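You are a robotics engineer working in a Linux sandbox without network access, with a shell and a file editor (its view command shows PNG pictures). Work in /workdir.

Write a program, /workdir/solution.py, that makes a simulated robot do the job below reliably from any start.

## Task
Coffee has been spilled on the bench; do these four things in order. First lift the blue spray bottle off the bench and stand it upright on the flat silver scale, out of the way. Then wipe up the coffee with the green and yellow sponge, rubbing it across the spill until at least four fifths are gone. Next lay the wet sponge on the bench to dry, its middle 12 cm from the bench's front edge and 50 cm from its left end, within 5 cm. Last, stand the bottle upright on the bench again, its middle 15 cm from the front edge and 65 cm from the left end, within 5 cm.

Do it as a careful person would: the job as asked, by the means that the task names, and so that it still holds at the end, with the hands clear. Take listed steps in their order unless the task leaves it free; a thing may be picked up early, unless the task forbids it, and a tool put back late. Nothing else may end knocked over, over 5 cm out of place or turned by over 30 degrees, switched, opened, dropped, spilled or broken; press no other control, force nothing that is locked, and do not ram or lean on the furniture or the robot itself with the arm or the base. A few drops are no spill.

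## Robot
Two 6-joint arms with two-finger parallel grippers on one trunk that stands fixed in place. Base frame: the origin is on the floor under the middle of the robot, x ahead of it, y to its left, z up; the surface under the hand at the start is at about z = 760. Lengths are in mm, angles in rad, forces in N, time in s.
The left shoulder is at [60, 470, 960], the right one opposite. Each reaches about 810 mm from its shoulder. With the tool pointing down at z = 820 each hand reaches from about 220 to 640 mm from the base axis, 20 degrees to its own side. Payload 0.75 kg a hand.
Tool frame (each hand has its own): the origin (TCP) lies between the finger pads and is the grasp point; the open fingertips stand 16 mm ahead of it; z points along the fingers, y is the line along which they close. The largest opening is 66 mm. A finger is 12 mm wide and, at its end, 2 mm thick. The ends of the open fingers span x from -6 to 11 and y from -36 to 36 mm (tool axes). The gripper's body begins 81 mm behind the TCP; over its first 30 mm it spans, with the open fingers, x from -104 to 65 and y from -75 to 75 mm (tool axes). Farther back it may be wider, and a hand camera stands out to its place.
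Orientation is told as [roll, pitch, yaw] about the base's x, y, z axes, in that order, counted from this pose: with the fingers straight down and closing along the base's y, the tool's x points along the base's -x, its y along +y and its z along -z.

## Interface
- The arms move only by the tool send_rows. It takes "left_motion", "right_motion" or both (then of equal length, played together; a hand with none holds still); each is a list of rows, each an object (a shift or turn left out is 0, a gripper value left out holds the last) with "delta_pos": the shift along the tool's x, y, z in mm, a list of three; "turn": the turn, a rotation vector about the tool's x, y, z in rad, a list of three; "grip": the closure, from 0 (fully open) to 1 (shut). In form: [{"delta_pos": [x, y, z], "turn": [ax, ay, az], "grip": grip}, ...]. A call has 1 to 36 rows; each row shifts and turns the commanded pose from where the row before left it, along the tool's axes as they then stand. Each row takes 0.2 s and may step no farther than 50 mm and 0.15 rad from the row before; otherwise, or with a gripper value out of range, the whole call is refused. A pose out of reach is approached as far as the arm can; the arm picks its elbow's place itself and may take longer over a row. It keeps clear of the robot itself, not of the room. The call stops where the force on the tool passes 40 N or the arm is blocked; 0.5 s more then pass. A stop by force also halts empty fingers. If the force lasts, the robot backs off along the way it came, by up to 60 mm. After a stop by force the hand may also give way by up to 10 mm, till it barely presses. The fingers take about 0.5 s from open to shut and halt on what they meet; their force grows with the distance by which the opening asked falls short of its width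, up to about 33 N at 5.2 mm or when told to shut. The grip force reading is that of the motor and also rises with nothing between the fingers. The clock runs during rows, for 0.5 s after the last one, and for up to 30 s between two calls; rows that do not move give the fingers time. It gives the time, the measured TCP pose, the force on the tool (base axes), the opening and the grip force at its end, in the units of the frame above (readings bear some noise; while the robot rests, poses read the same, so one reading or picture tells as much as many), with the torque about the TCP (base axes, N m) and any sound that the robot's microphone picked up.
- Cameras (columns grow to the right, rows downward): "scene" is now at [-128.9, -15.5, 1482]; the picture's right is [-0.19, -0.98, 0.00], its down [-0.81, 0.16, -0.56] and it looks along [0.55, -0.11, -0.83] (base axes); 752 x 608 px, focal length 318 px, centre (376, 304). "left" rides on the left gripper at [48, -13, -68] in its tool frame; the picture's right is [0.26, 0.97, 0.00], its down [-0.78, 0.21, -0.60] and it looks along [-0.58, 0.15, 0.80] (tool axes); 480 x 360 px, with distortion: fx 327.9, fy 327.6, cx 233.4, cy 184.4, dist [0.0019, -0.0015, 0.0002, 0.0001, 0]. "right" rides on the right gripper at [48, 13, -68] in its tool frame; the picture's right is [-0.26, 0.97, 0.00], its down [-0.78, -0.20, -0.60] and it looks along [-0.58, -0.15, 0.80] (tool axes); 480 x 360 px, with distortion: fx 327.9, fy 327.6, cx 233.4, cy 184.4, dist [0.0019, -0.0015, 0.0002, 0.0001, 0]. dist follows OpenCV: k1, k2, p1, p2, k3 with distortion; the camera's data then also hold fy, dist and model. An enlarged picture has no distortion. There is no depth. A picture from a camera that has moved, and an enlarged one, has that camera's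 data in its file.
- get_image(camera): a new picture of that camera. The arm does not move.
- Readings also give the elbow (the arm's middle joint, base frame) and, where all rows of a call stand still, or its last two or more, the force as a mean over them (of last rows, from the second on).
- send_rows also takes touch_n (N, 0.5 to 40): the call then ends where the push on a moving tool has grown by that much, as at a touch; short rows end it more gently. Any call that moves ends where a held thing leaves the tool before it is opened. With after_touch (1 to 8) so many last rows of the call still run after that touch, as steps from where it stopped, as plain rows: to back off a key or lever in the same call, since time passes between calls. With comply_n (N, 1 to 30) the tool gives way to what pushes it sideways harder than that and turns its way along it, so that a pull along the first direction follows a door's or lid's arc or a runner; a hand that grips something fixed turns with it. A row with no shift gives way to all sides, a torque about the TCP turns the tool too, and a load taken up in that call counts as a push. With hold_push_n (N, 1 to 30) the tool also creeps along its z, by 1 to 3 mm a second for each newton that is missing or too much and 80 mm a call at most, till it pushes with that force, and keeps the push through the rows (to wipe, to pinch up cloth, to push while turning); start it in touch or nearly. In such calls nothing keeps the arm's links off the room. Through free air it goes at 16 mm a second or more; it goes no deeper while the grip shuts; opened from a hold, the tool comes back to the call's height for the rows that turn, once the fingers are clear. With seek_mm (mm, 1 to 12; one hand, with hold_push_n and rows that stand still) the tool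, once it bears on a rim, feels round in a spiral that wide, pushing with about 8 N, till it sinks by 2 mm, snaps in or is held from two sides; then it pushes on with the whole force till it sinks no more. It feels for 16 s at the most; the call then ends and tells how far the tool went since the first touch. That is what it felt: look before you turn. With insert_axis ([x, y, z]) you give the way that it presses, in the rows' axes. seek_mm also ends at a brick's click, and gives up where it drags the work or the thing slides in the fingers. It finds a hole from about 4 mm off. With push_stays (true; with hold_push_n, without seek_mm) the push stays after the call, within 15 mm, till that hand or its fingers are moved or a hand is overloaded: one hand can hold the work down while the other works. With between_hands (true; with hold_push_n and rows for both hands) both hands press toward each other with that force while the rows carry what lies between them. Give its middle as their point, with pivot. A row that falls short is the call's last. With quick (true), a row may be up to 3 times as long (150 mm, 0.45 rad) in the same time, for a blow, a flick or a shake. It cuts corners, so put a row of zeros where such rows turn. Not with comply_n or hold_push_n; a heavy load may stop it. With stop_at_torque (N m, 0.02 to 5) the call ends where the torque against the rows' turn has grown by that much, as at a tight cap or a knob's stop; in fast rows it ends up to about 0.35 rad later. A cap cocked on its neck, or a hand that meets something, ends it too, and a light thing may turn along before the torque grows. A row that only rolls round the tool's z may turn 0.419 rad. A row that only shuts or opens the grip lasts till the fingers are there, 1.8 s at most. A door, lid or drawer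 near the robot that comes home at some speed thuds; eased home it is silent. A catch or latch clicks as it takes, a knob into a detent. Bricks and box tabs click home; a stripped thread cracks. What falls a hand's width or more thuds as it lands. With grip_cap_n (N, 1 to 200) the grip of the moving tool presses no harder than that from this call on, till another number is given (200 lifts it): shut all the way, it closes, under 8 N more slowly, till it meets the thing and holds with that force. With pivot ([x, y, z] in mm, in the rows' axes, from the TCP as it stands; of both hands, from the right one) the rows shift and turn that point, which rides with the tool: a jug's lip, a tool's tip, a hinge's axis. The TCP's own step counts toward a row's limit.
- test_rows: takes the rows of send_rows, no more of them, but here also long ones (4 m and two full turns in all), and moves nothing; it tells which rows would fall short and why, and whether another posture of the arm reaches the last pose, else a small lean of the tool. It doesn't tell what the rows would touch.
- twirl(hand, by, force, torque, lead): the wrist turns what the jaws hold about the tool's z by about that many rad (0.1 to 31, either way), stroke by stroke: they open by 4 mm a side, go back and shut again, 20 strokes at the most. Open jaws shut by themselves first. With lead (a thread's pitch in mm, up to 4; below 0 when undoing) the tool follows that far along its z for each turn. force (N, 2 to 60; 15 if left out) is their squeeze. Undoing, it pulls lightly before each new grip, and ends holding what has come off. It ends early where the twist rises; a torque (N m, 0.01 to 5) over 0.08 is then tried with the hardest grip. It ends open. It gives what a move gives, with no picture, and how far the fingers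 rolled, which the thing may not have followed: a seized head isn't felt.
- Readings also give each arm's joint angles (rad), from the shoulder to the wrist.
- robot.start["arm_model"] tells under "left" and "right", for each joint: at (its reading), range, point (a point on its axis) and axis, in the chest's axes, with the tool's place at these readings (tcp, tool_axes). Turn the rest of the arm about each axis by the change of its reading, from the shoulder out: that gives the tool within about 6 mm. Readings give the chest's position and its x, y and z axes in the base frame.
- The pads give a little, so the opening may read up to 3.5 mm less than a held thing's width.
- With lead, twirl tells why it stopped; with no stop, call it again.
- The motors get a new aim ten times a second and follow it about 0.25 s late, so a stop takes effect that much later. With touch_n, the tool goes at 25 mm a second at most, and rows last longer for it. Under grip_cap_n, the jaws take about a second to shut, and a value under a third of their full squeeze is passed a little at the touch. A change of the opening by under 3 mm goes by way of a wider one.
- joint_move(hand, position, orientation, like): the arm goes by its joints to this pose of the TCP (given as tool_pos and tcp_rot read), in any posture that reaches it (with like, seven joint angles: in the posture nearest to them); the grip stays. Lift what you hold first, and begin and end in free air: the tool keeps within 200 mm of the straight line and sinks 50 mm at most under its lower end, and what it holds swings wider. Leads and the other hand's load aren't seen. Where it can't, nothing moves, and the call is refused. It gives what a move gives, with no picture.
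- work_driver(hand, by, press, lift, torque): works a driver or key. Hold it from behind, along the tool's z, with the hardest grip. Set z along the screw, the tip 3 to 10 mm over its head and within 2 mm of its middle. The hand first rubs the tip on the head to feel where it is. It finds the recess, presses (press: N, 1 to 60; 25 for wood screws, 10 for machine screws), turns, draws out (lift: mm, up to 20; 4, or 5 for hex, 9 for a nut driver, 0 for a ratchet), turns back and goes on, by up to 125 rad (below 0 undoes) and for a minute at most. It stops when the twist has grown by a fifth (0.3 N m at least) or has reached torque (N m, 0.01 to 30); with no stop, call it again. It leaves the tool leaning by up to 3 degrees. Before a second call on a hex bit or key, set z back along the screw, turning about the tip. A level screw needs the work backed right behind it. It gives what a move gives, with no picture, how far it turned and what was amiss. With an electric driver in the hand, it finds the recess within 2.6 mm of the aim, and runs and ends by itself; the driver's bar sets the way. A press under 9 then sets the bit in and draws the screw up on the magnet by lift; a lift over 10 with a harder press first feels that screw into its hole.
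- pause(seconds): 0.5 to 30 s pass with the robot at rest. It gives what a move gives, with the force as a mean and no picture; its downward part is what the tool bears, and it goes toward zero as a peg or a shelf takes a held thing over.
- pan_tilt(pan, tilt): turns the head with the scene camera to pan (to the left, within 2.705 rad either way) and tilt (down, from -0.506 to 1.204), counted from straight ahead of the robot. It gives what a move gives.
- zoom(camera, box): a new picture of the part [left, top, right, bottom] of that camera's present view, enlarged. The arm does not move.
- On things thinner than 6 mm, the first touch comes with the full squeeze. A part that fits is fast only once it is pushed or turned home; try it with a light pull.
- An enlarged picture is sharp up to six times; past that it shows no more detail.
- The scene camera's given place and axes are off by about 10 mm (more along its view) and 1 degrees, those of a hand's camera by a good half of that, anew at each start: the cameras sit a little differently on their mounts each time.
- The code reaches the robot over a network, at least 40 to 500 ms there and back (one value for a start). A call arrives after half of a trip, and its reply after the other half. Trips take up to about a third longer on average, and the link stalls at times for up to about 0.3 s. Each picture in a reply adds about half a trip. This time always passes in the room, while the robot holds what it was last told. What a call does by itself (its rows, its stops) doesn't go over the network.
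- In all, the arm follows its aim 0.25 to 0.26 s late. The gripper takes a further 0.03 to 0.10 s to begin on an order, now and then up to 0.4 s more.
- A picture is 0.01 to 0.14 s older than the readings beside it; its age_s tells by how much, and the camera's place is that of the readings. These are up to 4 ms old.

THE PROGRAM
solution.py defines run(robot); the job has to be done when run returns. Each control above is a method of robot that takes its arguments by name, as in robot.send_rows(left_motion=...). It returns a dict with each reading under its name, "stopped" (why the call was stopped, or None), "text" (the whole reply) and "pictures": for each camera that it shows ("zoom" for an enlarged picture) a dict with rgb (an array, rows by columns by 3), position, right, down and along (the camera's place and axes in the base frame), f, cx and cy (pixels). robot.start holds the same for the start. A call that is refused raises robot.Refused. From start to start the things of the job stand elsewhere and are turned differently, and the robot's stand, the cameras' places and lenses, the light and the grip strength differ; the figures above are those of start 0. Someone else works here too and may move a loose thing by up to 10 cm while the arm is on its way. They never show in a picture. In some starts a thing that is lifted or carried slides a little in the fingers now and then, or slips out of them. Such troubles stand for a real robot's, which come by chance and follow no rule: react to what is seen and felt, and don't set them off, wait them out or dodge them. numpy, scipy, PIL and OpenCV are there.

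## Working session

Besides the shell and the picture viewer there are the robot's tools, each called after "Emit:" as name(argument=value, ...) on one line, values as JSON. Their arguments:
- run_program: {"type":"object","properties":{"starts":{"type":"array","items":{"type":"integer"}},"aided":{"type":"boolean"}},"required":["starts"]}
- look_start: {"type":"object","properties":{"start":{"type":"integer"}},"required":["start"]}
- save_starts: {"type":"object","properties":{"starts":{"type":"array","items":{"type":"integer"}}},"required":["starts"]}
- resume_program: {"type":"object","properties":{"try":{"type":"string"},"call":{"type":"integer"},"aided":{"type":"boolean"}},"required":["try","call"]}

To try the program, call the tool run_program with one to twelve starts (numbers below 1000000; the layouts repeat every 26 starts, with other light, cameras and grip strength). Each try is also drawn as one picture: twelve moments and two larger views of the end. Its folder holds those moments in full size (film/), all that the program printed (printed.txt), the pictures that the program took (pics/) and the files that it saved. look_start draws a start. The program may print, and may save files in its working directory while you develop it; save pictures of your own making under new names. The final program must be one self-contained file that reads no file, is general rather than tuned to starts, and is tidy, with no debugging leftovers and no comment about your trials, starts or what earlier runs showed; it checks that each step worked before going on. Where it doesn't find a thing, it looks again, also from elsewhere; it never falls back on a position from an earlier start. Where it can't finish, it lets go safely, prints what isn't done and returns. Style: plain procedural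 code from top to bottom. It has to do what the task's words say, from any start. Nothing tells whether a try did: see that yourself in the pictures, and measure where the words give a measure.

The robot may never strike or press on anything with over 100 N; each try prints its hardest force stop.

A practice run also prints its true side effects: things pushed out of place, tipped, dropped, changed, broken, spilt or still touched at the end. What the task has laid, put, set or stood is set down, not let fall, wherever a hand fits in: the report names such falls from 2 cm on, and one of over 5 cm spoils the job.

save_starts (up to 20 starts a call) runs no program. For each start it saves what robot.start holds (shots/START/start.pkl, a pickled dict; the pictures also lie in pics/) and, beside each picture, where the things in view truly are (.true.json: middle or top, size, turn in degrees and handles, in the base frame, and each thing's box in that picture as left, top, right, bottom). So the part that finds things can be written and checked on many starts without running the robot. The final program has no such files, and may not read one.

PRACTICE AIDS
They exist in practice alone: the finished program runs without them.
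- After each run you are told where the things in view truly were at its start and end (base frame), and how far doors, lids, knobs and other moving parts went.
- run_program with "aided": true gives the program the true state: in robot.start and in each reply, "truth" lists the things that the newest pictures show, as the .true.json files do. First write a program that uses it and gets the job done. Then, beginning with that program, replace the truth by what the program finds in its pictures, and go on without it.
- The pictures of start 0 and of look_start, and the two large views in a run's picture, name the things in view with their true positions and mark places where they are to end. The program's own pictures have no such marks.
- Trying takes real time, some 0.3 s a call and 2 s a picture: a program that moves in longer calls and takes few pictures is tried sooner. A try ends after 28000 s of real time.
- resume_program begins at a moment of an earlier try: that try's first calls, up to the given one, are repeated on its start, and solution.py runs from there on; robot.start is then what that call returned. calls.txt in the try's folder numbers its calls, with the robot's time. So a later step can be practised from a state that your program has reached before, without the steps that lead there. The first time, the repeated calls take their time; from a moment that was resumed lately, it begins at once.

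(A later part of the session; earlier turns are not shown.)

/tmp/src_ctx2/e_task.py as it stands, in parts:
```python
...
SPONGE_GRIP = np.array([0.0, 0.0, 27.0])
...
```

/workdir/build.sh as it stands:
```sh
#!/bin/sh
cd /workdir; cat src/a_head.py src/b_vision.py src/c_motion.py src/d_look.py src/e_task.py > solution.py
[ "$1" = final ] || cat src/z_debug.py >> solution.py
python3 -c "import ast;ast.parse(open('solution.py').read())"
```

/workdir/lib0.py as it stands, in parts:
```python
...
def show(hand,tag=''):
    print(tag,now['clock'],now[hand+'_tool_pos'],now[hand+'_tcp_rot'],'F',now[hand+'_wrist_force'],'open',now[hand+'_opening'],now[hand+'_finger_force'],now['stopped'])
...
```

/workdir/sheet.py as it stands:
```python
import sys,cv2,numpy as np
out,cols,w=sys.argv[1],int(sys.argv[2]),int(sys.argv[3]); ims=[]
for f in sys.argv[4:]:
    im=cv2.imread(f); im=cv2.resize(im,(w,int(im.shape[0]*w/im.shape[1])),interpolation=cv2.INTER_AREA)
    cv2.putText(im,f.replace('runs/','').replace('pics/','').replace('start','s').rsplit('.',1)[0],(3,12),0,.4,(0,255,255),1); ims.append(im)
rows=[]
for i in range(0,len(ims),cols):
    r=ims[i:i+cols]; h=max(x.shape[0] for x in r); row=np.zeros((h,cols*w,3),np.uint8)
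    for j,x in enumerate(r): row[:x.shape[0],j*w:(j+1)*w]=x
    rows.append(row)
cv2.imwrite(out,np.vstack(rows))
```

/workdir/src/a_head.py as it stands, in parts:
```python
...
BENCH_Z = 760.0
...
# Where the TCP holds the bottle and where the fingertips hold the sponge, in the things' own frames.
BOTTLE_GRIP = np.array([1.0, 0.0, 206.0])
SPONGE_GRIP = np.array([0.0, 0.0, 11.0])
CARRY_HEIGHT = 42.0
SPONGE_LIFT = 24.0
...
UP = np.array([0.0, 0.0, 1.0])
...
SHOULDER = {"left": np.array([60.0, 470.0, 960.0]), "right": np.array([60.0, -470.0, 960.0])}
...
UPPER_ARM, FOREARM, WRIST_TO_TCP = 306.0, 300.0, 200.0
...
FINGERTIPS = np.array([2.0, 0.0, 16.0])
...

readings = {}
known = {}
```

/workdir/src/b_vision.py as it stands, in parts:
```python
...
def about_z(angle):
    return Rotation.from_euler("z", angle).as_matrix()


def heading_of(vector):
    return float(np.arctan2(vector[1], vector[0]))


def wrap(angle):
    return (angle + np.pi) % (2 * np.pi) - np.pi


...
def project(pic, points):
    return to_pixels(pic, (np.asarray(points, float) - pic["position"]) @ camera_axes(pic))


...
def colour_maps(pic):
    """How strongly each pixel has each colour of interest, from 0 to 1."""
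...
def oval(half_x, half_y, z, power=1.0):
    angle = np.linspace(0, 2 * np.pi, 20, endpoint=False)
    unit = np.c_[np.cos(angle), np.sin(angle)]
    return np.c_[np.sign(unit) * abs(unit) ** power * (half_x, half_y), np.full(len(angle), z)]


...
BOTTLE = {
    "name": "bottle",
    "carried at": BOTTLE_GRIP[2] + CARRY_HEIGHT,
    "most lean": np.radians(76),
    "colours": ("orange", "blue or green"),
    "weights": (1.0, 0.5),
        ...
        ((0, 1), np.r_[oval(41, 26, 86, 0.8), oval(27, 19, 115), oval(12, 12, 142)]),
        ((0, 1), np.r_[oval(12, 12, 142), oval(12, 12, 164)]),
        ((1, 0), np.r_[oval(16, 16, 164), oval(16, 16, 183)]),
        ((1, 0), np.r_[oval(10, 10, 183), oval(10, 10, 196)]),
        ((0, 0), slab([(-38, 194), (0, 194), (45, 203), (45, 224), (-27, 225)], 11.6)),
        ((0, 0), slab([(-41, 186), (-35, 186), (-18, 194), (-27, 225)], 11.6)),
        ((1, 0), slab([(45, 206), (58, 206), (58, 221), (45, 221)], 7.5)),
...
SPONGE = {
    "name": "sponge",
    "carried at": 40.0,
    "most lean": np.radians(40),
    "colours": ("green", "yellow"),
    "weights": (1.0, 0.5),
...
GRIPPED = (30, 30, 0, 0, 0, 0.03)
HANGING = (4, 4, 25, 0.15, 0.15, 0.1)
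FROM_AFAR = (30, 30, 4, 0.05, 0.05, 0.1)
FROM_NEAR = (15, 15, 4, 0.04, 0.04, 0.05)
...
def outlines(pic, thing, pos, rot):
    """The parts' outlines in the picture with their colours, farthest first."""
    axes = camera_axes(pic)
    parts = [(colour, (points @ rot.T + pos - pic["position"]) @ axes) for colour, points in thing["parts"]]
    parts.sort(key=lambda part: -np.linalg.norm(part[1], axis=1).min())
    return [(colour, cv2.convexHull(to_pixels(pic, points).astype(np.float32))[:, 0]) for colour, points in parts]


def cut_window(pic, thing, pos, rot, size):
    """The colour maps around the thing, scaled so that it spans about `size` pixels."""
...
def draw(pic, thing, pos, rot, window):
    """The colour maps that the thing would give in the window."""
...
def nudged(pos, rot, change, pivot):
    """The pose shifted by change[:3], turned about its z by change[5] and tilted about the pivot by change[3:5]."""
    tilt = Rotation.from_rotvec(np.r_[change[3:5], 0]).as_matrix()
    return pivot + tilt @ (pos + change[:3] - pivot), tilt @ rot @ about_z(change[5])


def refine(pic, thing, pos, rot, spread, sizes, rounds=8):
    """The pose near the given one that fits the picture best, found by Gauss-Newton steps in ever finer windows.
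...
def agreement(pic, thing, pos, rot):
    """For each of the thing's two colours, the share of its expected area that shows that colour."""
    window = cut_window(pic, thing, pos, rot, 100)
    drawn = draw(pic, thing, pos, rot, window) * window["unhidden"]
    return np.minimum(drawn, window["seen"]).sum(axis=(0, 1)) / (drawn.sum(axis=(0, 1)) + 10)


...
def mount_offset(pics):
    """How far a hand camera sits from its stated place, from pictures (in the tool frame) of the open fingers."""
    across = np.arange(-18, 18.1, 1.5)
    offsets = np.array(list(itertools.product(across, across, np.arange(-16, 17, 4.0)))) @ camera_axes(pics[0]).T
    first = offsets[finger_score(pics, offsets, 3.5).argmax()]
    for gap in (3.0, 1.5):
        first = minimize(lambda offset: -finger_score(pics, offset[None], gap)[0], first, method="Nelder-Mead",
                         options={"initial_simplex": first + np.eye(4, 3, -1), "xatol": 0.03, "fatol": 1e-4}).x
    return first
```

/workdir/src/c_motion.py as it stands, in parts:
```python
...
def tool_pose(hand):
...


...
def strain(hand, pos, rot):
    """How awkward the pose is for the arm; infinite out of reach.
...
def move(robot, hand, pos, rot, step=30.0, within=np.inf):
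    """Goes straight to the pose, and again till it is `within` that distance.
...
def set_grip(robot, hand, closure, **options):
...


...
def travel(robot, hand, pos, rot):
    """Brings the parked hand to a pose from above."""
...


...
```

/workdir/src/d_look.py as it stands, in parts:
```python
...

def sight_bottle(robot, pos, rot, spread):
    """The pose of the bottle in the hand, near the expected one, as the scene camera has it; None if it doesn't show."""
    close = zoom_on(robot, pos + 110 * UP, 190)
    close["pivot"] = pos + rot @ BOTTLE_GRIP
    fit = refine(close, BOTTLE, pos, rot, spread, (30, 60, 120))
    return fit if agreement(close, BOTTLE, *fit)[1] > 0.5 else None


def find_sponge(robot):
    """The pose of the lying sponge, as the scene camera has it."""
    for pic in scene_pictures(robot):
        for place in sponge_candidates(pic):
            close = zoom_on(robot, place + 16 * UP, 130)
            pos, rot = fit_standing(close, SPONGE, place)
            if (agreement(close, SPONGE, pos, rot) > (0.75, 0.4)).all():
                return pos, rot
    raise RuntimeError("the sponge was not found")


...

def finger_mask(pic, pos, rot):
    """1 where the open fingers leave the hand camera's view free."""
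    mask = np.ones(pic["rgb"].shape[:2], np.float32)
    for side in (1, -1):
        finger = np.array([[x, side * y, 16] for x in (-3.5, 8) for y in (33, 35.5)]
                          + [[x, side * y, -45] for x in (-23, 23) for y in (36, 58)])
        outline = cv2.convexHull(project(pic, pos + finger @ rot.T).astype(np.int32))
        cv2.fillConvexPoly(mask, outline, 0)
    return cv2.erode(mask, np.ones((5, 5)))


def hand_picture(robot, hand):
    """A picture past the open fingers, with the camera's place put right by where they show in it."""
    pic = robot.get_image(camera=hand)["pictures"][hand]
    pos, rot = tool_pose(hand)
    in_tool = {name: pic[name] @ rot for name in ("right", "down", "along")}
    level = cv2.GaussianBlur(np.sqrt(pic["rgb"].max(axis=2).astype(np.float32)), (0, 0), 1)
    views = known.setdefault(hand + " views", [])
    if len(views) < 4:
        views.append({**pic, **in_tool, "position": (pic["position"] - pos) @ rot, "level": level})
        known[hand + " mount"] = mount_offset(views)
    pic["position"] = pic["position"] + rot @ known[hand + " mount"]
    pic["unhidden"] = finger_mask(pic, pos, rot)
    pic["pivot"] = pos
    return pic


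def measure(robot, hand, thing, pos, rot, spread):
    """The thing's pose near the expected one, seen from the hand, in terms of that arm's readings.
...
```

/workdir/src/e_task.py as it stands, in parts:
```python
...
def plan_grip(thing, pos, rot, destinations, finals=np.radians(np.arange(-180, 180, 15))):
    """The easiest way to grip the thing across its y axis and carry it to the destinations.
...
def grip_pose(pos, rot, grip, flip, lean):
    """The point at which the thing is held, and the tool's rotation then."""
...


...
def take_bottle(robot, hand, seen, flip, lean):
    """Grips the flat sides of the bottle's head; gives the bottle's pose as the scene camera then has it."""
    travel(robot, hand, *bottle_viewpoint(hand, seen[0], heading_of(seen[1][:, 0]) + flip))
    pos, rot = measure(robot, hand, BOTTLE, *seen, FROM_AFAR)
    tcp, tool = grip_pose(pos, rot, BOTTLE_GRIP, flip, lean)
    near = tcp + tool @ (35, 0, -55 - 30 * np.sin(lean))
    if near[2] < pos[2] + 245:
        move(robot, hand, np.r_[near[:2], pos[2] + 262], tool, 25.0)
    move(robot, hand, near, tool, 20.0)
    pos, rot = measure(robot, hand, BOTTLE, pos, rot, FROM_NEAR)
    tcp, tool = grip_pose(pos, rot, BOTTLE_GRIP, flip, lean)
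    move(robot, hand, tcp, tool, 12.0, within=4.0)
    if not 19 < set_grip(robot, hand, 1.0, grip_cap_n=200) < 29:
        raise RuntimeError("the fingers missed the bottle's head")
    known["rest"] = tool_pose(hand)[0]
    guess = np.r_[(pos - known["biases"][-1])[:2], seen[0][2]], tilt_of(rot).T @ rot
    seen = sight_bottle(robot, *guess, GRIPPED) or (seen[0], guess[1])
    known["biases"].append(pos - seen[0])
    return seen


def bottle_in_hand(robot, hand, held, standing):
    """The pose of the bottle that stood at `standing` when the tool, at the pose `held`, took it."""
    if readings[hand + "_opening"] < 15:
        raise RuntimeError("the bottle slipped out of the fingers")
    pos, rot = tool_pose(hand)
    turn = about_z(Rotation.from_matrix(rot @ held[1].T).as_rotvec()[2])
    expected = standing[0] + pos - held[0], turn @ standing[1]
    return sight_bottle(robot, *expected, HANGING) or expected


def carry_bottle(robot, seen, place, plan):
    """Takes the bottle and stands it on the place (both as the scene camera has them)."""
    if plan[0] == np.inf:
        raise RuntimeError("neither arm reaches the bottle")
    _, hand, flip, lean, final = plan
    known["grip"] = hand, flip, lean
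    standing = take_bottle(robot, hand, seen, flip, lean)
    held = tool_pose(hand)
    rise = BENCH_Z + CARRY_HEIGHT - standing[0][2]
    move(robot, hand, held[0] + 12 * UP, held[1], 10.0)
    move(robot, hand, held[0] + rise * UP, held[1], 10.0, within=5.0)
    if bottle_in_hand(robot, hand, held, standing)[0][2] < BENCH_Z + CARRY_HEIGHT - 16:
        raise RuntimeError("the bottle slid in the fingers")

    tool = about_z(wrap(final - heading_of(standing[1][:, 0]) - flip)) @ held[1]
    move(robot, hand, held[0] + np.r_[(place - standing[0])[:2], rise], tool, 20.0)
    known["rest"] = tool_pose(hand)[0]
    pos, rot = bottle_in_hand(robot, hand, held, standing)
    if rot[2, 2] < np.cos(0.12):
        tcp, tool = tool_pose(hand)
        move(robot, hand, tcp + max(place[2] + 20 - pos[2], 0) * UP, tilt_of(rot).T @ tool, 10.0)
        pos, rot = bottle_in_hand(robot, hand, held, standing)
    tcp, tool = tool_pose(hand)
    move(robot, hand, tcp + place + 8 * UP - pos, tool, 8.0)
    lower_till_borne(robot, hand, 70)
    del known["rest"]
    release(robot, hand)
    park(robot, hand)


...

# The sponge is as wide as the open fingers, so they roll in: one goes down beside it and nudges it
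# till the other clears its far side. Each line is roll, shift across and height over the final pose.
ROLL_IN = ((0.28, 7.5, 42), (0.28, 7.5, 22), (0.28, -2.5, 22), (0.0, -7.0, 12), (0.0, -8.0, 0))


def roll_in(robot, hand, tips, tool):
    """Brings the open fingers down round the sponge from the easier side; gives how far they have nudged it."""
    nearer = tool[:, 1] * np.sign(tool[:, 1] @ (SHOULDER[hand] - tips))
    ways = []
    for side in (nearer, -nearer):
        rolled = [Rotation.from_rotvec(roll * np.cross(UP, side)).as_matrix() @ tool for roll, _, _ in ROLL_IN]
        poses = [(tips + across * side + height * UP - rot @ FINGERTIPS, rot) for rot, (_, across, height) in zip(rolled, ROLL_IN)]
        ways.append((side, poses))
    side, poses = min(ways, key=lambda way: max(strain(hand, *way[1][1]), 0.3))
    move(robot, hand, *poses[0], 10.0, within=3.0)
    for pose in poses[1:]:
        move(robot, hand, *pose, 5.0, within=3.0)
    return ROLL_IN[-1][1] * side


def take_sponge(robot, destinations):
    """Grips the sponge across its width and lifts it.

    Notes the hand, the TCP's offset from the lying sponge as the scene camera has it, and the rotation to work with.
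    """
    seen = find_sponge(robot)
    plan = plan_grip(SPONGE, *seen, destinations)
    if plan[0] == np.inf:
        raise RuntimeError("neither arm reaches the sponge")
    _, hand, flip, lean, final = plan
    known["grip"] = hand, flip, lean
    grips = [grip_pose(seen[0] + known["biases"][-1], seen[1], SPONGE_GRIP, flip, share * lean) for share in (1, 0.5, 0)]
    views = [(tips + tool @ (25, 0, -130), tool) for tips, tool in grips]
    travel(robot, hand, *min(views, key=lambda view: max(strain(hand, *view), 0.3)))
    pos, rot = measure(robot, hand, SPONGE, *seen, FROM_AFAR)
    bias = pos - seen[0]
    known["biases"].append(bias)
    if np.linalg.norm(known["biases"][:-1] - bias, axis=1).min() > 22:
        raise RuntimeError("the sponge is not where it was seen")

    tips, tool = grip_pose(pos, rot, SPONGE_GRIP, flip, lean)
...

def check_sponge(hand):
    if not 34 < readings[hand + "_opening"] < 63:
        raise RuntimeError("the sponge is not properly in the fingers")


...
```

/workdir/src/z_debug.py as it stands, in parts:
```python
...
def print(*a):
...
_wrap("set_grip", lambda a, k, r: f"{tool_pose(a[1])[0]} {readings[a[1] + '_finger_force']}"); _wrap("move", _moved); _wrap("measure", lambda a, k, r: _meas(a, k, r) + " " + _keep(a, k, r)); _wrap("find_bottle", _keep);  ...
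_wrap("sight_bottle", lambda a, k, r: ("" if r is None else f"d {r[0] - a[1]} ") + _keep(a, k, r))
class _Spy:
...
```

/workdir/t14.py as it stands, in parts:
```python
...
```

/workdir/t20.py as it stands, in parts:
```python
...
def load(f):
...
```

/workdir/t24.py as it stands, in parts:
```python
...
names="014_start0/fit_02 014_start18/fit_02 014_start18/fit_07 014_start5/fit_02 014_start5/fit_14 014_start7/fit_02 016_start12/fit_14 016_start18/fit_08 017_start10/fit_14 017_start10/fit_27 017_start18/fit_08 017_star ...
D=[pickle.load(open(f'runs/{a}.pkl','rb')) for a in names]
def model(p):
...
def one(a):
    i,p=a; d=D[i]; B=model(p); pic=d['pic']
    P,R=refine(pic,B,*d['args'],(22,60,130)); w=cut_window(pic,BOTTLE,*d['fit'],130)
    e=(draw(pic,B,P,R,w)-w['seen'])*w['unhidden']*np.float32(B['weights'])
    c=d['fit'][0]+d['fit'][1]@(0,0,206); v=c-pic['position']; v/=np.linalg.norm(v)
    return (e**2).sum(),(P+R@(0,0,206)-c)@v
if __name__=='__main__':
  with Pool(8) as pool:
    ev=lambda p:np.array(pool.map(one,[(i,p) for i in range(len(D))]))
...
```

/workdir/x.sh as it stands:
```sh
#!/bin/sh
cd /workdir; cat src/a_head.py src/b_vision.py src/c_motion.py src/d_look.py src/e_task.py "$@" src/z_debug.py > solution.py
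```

```bash
cd /workdir && cat > t25.py <<'E'
exec(open('t24.py').read().split("if __name__=='__main__':\n  with")[0])
B=model([183.6,163.6,181.4,12.5,11.6,226])
for i in (8,9,10,2,3,11):
    d=D[i]; pic=d['pic']; P,R=d['fit']; c=P+R@(0,0,174); v=c-pic['position']; v/=np.linalg.norm(v)
    w=cut_window(pic,B,P,R,130); row=[]
    for s in (-24,-18,-12,-6,0,6):
        pic['pivot']=c
        # shift along the bottle's x only, others free
        Q=P+s*v; best=None
        def f(x):
            Z=nudged(Q,R,np.r_[np.cross(v,UP)*x[0]+UP*x[1],x[2]/100*v[:2],0],c+s*v)
            e=(draw(pic,B,*Z,w)-w['seen'])*w['unhidden']; f.e=(e**2).sum((0,1)); return f.e@np.square(B['weights'])
        r=minimize(f,np.zeros(3),method='Nelder-Mead',options=dict(initial_simplex=np.eye(4,3,-1),xatol=.05,fatol=.1)); f(r.x); row.append(f.e.round())
    print(names[i],w['seen'].shape,*row)
    cv2.imwrite(f'/tmp/w{i}.png',np.uint8(255*np.hstack([np.dstack([a[...,1],0*a[...,0],a[...,0]]) for a in (w['seen']*w['unhidden'],draw(pic,B,P,R,w))])))
E
python3 t25.py; python3 sheet.py /tmp/s.png 3 420 /tmp/w8.png /tmp/w9.png /tmp/w10.png
```

```text
017_start10/fit_14 (159, 198, 2) [212. 619.] [130. 616.] [ 67. 626.] [ 34. 662.] [ 42. 659.] [ 71. 644.]
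017_start10/fit_27 (156, 213, 2) [175. 457.] [ 90. 420.] [ 45. 450.] [ 48. 459.] [ 86. 429.] [128. 407.]
017_start18/fit_08 (156, 175, 2) [177. 552.] [102. 538.] [ 56. 537.] [ 50. 547.] [ 64. 552.] [ 96. 576.]
014_start18/fit_07 (167, 175, 2) [360. 426.] [250. 375.] [157. 355.] [100. 357.] [ 91. 373.] [ 94. 396.]
014_start5/fit_02 (148, 189, 2) [267. 622.] [192. 599.] [123. 589.] [ 76. 581.] [ 54. 578.] [ 52. 577.]
017_start18/fit_20 (174, 215, 2) [303. 834.] [227. 808.] [219. 808.] [244. 813.] [285. 821.] [330. 823.]
```

View /tmp/s.png

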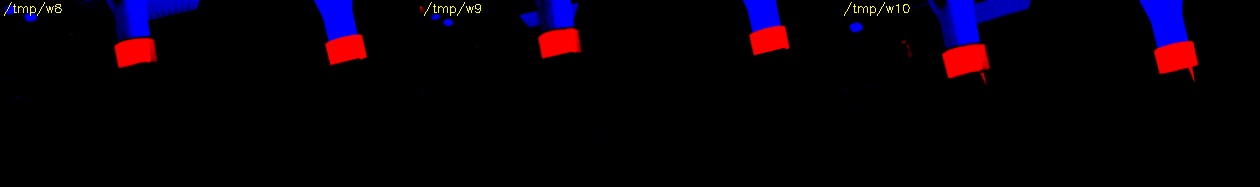

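```bash
cd /workdir && python3 t21.py 017_start2:10 017_start2:22 017_start18:21 014_start5:15 014_start18:8 014_start5:3
```

```text
017_start2:10 right tips in bottle [  5.  -2. 188.] lean 21.0
017_start2:22 right tips in bottle [ 14.  -0. 190.] lean 58.0
017_start18:21 right tips in bottle [ 13.   0. 191.] lean 59.0
014_start5:15 right tips in bottle [ 11.  -0. 190.] lean 45.0
014_start18:8 right tips in bottle [ 18.   0. 193.] lean 79.0
014_start5:3 right tips in bottle [ 17.   2. 196.] lean 77.0
```

View /tmp/s.png

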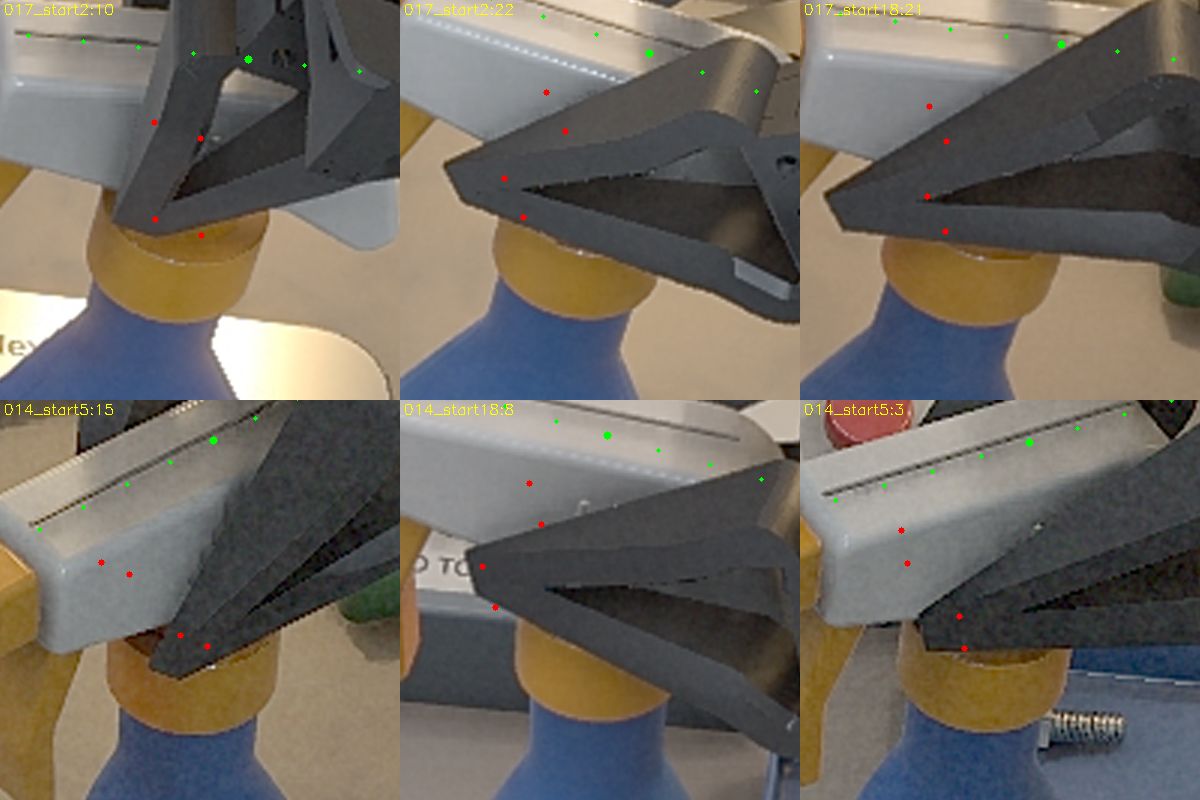

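```bash
cd /workdir && cat > ed.py <<'E'
def sub(p,a,b):
    p='/workdir/src/'+p; s=open(p).read(); assert s.count(a)==1,(p,a,s.count(a)); open(p,'w').write(s.replace(a,b))
def cut(p,a,b,new):
    p='/workdir/src/'+p; s=open(p).read(); i=s.index(a); j=s.index(b,i) if b else len(s); open(p,'w').write(s[:i]+new+s[j:])
E
python3 - <<'E'
from ed import *
sub('b_vision.py','''        ((0, 1), np.r_[oval(12, 12, 142), oval(12, 12, 164)]),
        ((1, 0), np.r_[oval(16, 16, 164), oval(16, 16, 183)]),
        ((1, 0), np.r_[oval(10, 10, 183), oval(10, 10, 196)]),''','''        ((0, 1), np.r_[oval(12.5, 12.5, 142), oval(12.5, 12.5, 164)]),
        ((1, 0), np.r_[oval(16, 16, 164), oval(16, 16, 181.5)]),
        ((1, 0), np.r_[oval(10, 10, 181.5), oval(10, 10, 196)]),''')
sub('b_vision.py','[(-41, 186), (-35, 186), (-18, 194), (-27, 225)]','[(-41, 183.5), (-35, 183.5), (-18, 194), (-27, 225)]')
sub('a_head.py','BOTTLE_GRIP = np.array([1.0, 0.0, 206.0])\n','BOTTLE_GRIP = np.array([2.0, 0.0, 211.0])\n')
sub('a_head.py','readings = {}','''# Corners of the closed gripper in the tool frame, with a margin.
GRIPPER_HULL = np.array([[x, side * y, z] for side in (1, -1) for x, y, z in (
    (20, 25, 25), (-20, 25, 25), (80, 40, -55), (70, 85, -110), (-110, 85, -90), (55, 55, -250), (-55, 55, -250))], float)

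readings = {}''')
cut('d_look.py','def sight_bottle','def find_sponge','''def sight_bottle(robot, hand, pos, rot, spread):
    """The pose of the bottle in the hand, near the expected one, as the scene camera has it; None if it doesn't show."""
    close = zoom_on(robot, pos + 110 * UP, 190)
    tcp, tool = tool_pose(hand)
    forearm = [end + corner for end in (tcp - WRIST_TO_TCP * tool[:, 2], readings[hand + "_elbow"])
               for corner in np.r_[np.eye(3), -np.eye(3)] * 70]
    maps = colour_maps(close)
    free = free_view(close, (tcp + GRIPPER_HULL @ tool.T, forearm))
    close["unhidden"] = np.maximum(free, np.maximum(maps["orange"], maps["blue or green"]))
    close["pivot"] = pos + rot @ BOTTLE_GRIP
    fit = refine(close, BOTTLE, pos, rot, spread, (30, 60, 120))
    return fit if agreement(close, BOTTLE, *fit)[1] > 0.5 else None


''')
cut('d_look.py','def finger_mask','def hand_picture','''def free_view(pic, bodies):
    """1 where none of the convex bodies covers the picture."""
    mask = np.ones(pic["rgb"].shape[:2], np.float32)
    for corners in bodies:
        cv2.fillConvexPoly(mask, cv2.convexHull(project(pic, corners).astype(np.int32)), 0)
    return cv2.erode(mask, np.ones((5, 5)))


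''')
sub('d_look.py','finger_mask(pic, pos, rot)','free_view(pic, [pos + FINGER_HULL * (1, side, 1) @ rot.T for side in (1, -1)])')
sub('a_head.py','# Corners of the closed gripper in the tool frame, with a margin.\n','''# Corners of one open finger and of the whole gripper in the tool frame, with a margin.
FINGER_HULL = np.array([[x, y, 16] for x in (-3.5, 8) for y in (33, 35.5)] + [[x, y, -45] for x in (-23, 23) for y in (36, 58)])
''')
sub('e_task.py','sight_bottle(robot, *guess','sight_bottle(robot, hand, *guess')
sub('e_task.py','sight_bottle(robot, *expected','sight_bottle(robot, hand, *expected')
sub('z_debug.py','d {r[0] - a[1]}','d {r[0] - a[2]}')
E
cat > t26.py <<'E'
exec(open('t14.py').read().split("if __name__")[0])
import pickle,sys,glob
ims=[]
for f in sorted(glob.glob('runs/01[67]*/fit_*.pkl')):
    d=pickle.load(open(f,'rb'))
    if d['thing']!='bottle' or 'unhidden' in d['pic'] or tuple(d['args'][2]) not in (HANGING,): continue
    readings.update(d['readings']); hand=min(SHOULDER,key=lambda h:readings[h+'_opening']); pic=d['pic']
    zoom_on=lambda *a:pic
    r=sight_bottle(None,hand,*d['args']); t=d['truth']
    e=lambda r:f"{r[0]+r[1]@(8.5,0,112.5)-t['centre']} {np.degrees(r[1][:2,2])}"
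    print(f[5:-4],'old',e(d['fit']),'new',e(r) if r else None,'true tilt',t.get('tilt'))
    if f[5:-4] in ('017_start10/fit_04','017_start19/fit_05','017_start10/fit_16'):
        im=np.ascontiguousarray(pic['rgb'][...,::-1]); im[...,2]=np.maximum(im[...,2],70*(1-pic['unhidden']))
        for c,o in outlines(pic,BOTTLE,*r): cv2.polylines(im,[np.round(o).astype(np.int32)],True,(255,0,255))
        ims.append(cv2.resize(im,(420,340)))
cv2.imwrite('/tmp/s.png',np.hstack(ims))
E
python3 t26.py
```

```text
016_start0/fit_04 old [  1. -10.  -2.] [-0. -0.] new [  0. -10.  -1.] [0. 0.] true tilt 1
016_start0/fit_05 old [ -1. -11.  -3.] [-2. -0.] new [ -2. -11.  -2.] [-1.  1.] true tilt 1
016_start12/fit_04 old [-17.   8.   4.] [0. 1.] new [-18.   9.   5.] [1. 1.] true tilt 0
016_start12/fit_05 old [-14.   6.   4.] [-1. -0.] new [-14.   6.   5.] [-1.  1.] true tilt 2
016_start12/fit_16 old [-11.   5.  -0.] [1. 2.] new [-11.   4.   1.] [1. 2.] true tilt 2
016_start12/fit_17 old [-14.   8.  -0.] [-0.  1.] new [-16.   8.   3.] [1. 1.] true tilt 1
016_start18/fit_04 old [-5.  4. -3.] [-2. -0.] new [-6.  5. -1.] [-2. -0.] true tilt 0
016_start18/fit_05 old [-5.  4.  0.] [-2.  1.] new [-6.  4.  1.] [-1.  0.] true tilt 1
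016_start18/fit_10 old [-3.  5. -3.] [-1. -0.] new [-6.  4.  0.] [-0. -0.] true tilt 1
016_start18/fit_11 old [ 3.  3. -0.] [-5. -1.] new [0. 3. 3.] [-3. -1.] true tilt 2
017_start0/fit_04 old [  1. -10.  -1.] [-0. -0.] new [-0. -9.  0.] [0. 0.] true tilt 1
017_start0/fit_05 old [ -1. -12.  -3.] [-2. -0.] new [ -2. -12.  -1.] [-1.  0.] true tilt 1
017_start0/fit_16 old [ -2. -10.  -2.] [-1.  1.] new [ -4. -10.   0.] [0. 1.] true tilt 1
017_start0/fit_17 old [-1. -9. -0.] [-1.  0.] new [-3. -8.  2.] [-0. -0.] true tilt 0
017_start10/fit_04 old [ 17.  12. -29.] [-10.  -2.] new [ 0. 10.  5.] [-3. -1.] true tilt 2
017_start10/fit_09 old [ 13.  13. -14.] [-7. -2.] new [ 4. 13.  3.] [-2. -1.] true tilt 1
017_start10/fit_10 old [-5.  9.  8.] [-7. -4.] new [-7.  6. 11.] [-6. -6.] true tilt 4
017_start10/fit_11 old [-5. 11. 10.] [-1. -1.] new [-6.  7. 13.] [ 0. -2.] true tilt 5
017_start10/fit_16 old [ 6. 12.  0.] [ -2. -10.] new [ 4. 11.  4.] [-1. -9.] true tilt 9
017_start10/fit_17 old [6. 9. 2.] [ -2. -10.] new [ 0. 10.  7.] [  1. -10.] true tilt 10
017_start10/fit_18 old [4. 9. 4.] [-2. -4.] new [2. 9. 7.] [-0. -4.] true tilt 5
017_start10/fit_29 old [ 5. 10. -2.] [ 1. -5.] new [ 2. 10.  2.] [ 2. -4.] true tilt 4
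017_start10/fit_30 old [ 8. 15. -3.] [-2. -6.] new [ 6. 14.  0.] [-1. -6.] true tilt 5
017_start18/fit_04 old [-4.  4. -4.] [-2. -1.] new [-5.  5. -2.] [-1. -1.] true tilt 0
017_start18/fit_05 old [-4.  4. -3.] [-4. -0.] new [-5.  4. -1.] [-3. -0.] true tilt 1
017_start18/fit_10 old [-3.  5. -3.] [-2. -3.] new [-6.  4.  0.] [-0. -3.] true tilt 3
017_start18/fit_11 old [-1.  4.  0.] [-2. -3.] new [-3.  4.  4.] [-1. -3.] true tilt 4
017_start18/fit_22 old [-1.  4. -3.] [-2. -0.] new [-3.  4.  0.] [-1. -0.] true tilt 1
017_start18/fit_23 old [ 2.  5. -9.] [-4. -2.] new [ 0.  5. -6.] [-2. -2.] true tilt 2
017_start19/fit_04 old [ 22. -13. -12.] [-9.  0.] new [  8. -12.   4.] [-2. -1.] true tilt 2
017_start19/fit_05 old [ 25. -20. -19.] [-10.   3.] new [  8. -13.   6.] [-2. -1.] true tilt 3
017_start19/fit_06 old [ 33. -22.  -7.] [-8.  1.] new [ 18. -17.   1.] [ 1. -2.] true tilt 9
017_start19/fit_11 old [ 10. -13.   1.] [1. 1.] new [ 15. -13.   1.] [-1.  1.] true tilt 1
017_start19/fit_12 old [ 10. -13.   3.] [1. 2.] new [ 10. -13.   3.] [0. 2.] true tilt 1
017_start2/fit_04 old [-14.   0.  -5.] [-4. -0.] new [-17.   0.   0.] [-2. -0.] true tilt 1
017_start2/fit_05 old [-4.  3. -9.] [-10.   1.] new [-7.  4. -5.] [-8.  0.] true tilt 2
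017_start2/fit_06 old [-2.  2. -8.] [-2.  0.] new [-9.  3. -4.] [ 2. -1.] true tilt 8
017_start2/fit_11 old [-15.   5.  -1.] [-1. -1.] new [-15.   5.   0.] [-1. -1.] true tilt 1
017_start2/fit_12 old [-9.  4. -5.] [-5. -1.] new [-11.   4.  -4.] [-4. -1.] true tilt 1
017_start2/fit_23 old [-13.   5.  -5.] [-3. -2.] new [-17.   5.   0.] [-1. -3.] true tilt 3
017_start2/fit_24 old [-13.   4.  -5.] [-4. -2.] new [-15.   2.  -1.] [-3. -1.] true tilt 2
```

View /tmp/s.png

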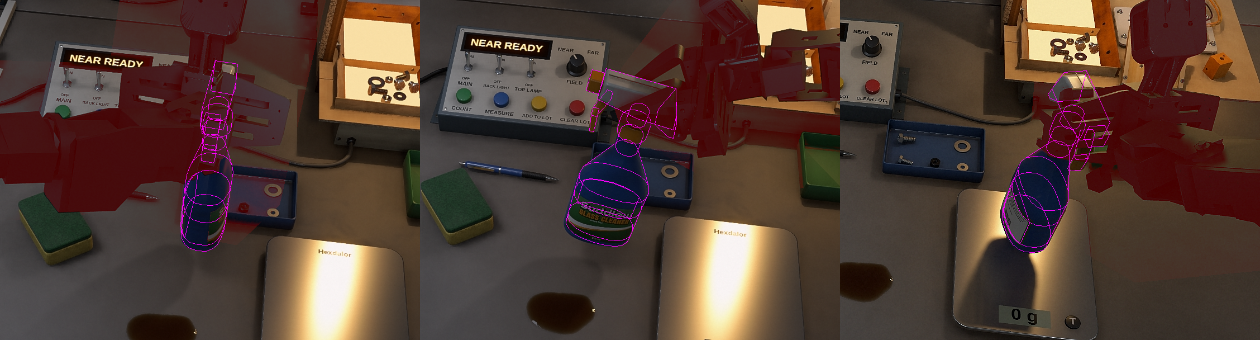

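```bash
cd /workdir && python3 - <<'E'
from ed import *
sub('b_vision.py','HANGING = (4, 4, 25, 0.15, 0.15, 0.1)','HANGING = (8, 8, 18, 0.1, 0.1, 0.1)')
sub('e_task.py','np.cos(0.12):','np.cos(0.16):')
cut('e_task.py','# The sponge is as wide','def check_sponge','''# The sponge is as wide as the open fingers, so they roll in: one goes down beside it and nudges it
# till the other clears its far side. Each entry is roll, shift across and height over the final pose.
ROLL_IN = ((0.28, 7.5, 43), (0.28, 7.5, 22), (0.28, -3.0, 22), (0.21, -4.5, 20), (0.14, -6.0, 17.5), (0.07, -7.5, 15), (0.0, -9.0, 12))


def roll_in_poses(tips, tool, side):
    """The tool's poses as it rolls in, with the finger on that side (1 or -1) first."""
    across = side * tool[:, 1]
    rolled = [Rotation.from_rotvec(roll * np.cross(UP, across)).as_matrix() @ tool for roll, _, _ in ROLL_IN]
    return [(tips + shift * across + height * UP - rot @ FINGERTIPS, rot) for rot, (_, shift, height) in zip(rolled, ROLL_IN)]


def straddle_sponge(robot, hand, pos, rot, flip, lean):
    """Brings the open fingers down on both sides of the sponge; gives its pose then."""
    tips, tool = grip_pose(pos, rot, SPONGE_GRIP, flip, lean)
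    nearer = np.sign(tool[:, 1] @ (SHOULDER[hand] - tips))
    side = min((nearer, -nearer), key=lambda side: max(strain(hand, *roll_in_poses(tips, tool, side)[1]), 0.3))
    move(robot, hand, *roll_in_poses(tips + 4 * UP, tool, side)[0], 12.0)
    pos, rot = measure(robot, hand, SPONGE, pos, rot, FROM_NEAR)
    tips, tool = grip_pose(pos, rot, SPONGE_GRIP, flip, lean)
    for pose in roll_in_poses(tips, tool, side):
        move(robot, hand, *pose, 5.0, within=2.5)
    pos, rot = measure(robot, hand, SPONGE, pos + ROLL_IN[-1][1] * side * tool[:, 1], rot, FROM_NEAR)
    tips = grip_pose(pos, rot, SPONGE_GRIP, flip, lean)[0]
    if abs((tips - tool_pose(hand)[0]) @ tool[:, 1]) > 3.5:
        raise RuntimeError("the fingers are not round the sponge")
    move(robot, hand, tips - tool @ FINGERTIPS, tool, 4.0, within=3.0)
    return pos, rot


def take_sponge(robot, destinations):
    """Grips the sponge across its width and lifts it.

    Notes the hand, the TCP's offset from the lying sponge as the scene camera has it, and the rotation to work with.
    """
    seen = find_sponge(robot)
    plan = plan_grip(SPONGE, *seen, destinations)
    if plan[0] == np.inf:
        raise RuntimeError("neither arm reaches the sponge")
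    _, hand, flip, lean, final = plan
    known["grip"] = hand, flip, lean
    grips = [grip_pose(seen[0] + known["biases"][-1], seen[1], SPONGE_GRIP, flip, share * lean) for share in (1, 0.5, 0)]
    views = [(tips + tool @ (25, 0, -130), tool) for tips, tool in grips]
    travel(robot, hand, *min(views, key=lambda view: max(strain(hand, *view), 0.3)))
    pos, rot = measure(robot, hand, SPONGE, *seen, FROM_AFAR)
    bias = pos - seen[0]
    known["biases"].append(bias)
    if np.linalg.norm(known["biases"][:-1] - bias, axis=1).min() > 22:
        raise RuntimeError("the sponge is not where it was seen")

    pos, rot = straddle_sponge(robot, hand, pos, rot, flip, lean)
    set_grip(robot, hand, 1.0, grip_cap_n=7)
    held, tool = tool_pose(hand)
    known["rest"] = held
    known["sponge grip"] = hand, held - np.r_[(pos - bias)[:2], BENCH_Z], about_z(wrap(final - heading_of(rot[:, 0]) - flip)) @ tool
    move(robot, hand, held + SPONGE_LIFT * UP, tool, 12.0)
    check_sponge(hand)


''')
sub('e_task.py','''    tcp, tool = grip_pose(pos, rot, BOTTLE_GRIP, flip, lean)
    move(robot, hand, tcp, tool, 12.0, within=4.0)''','''    # From behind, little shows but the collar, and the bottle seems farther off than it is.
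    tcp, tool = grip_pose(pos, rot, BOTTLE_GRIP - (0 if flip else 14, 0, 0), flip, lean)
    move(robot, hand, tcp, tool, 12.0, within=4.0)''')
E
./build.sh
```

```text
(no output)
```

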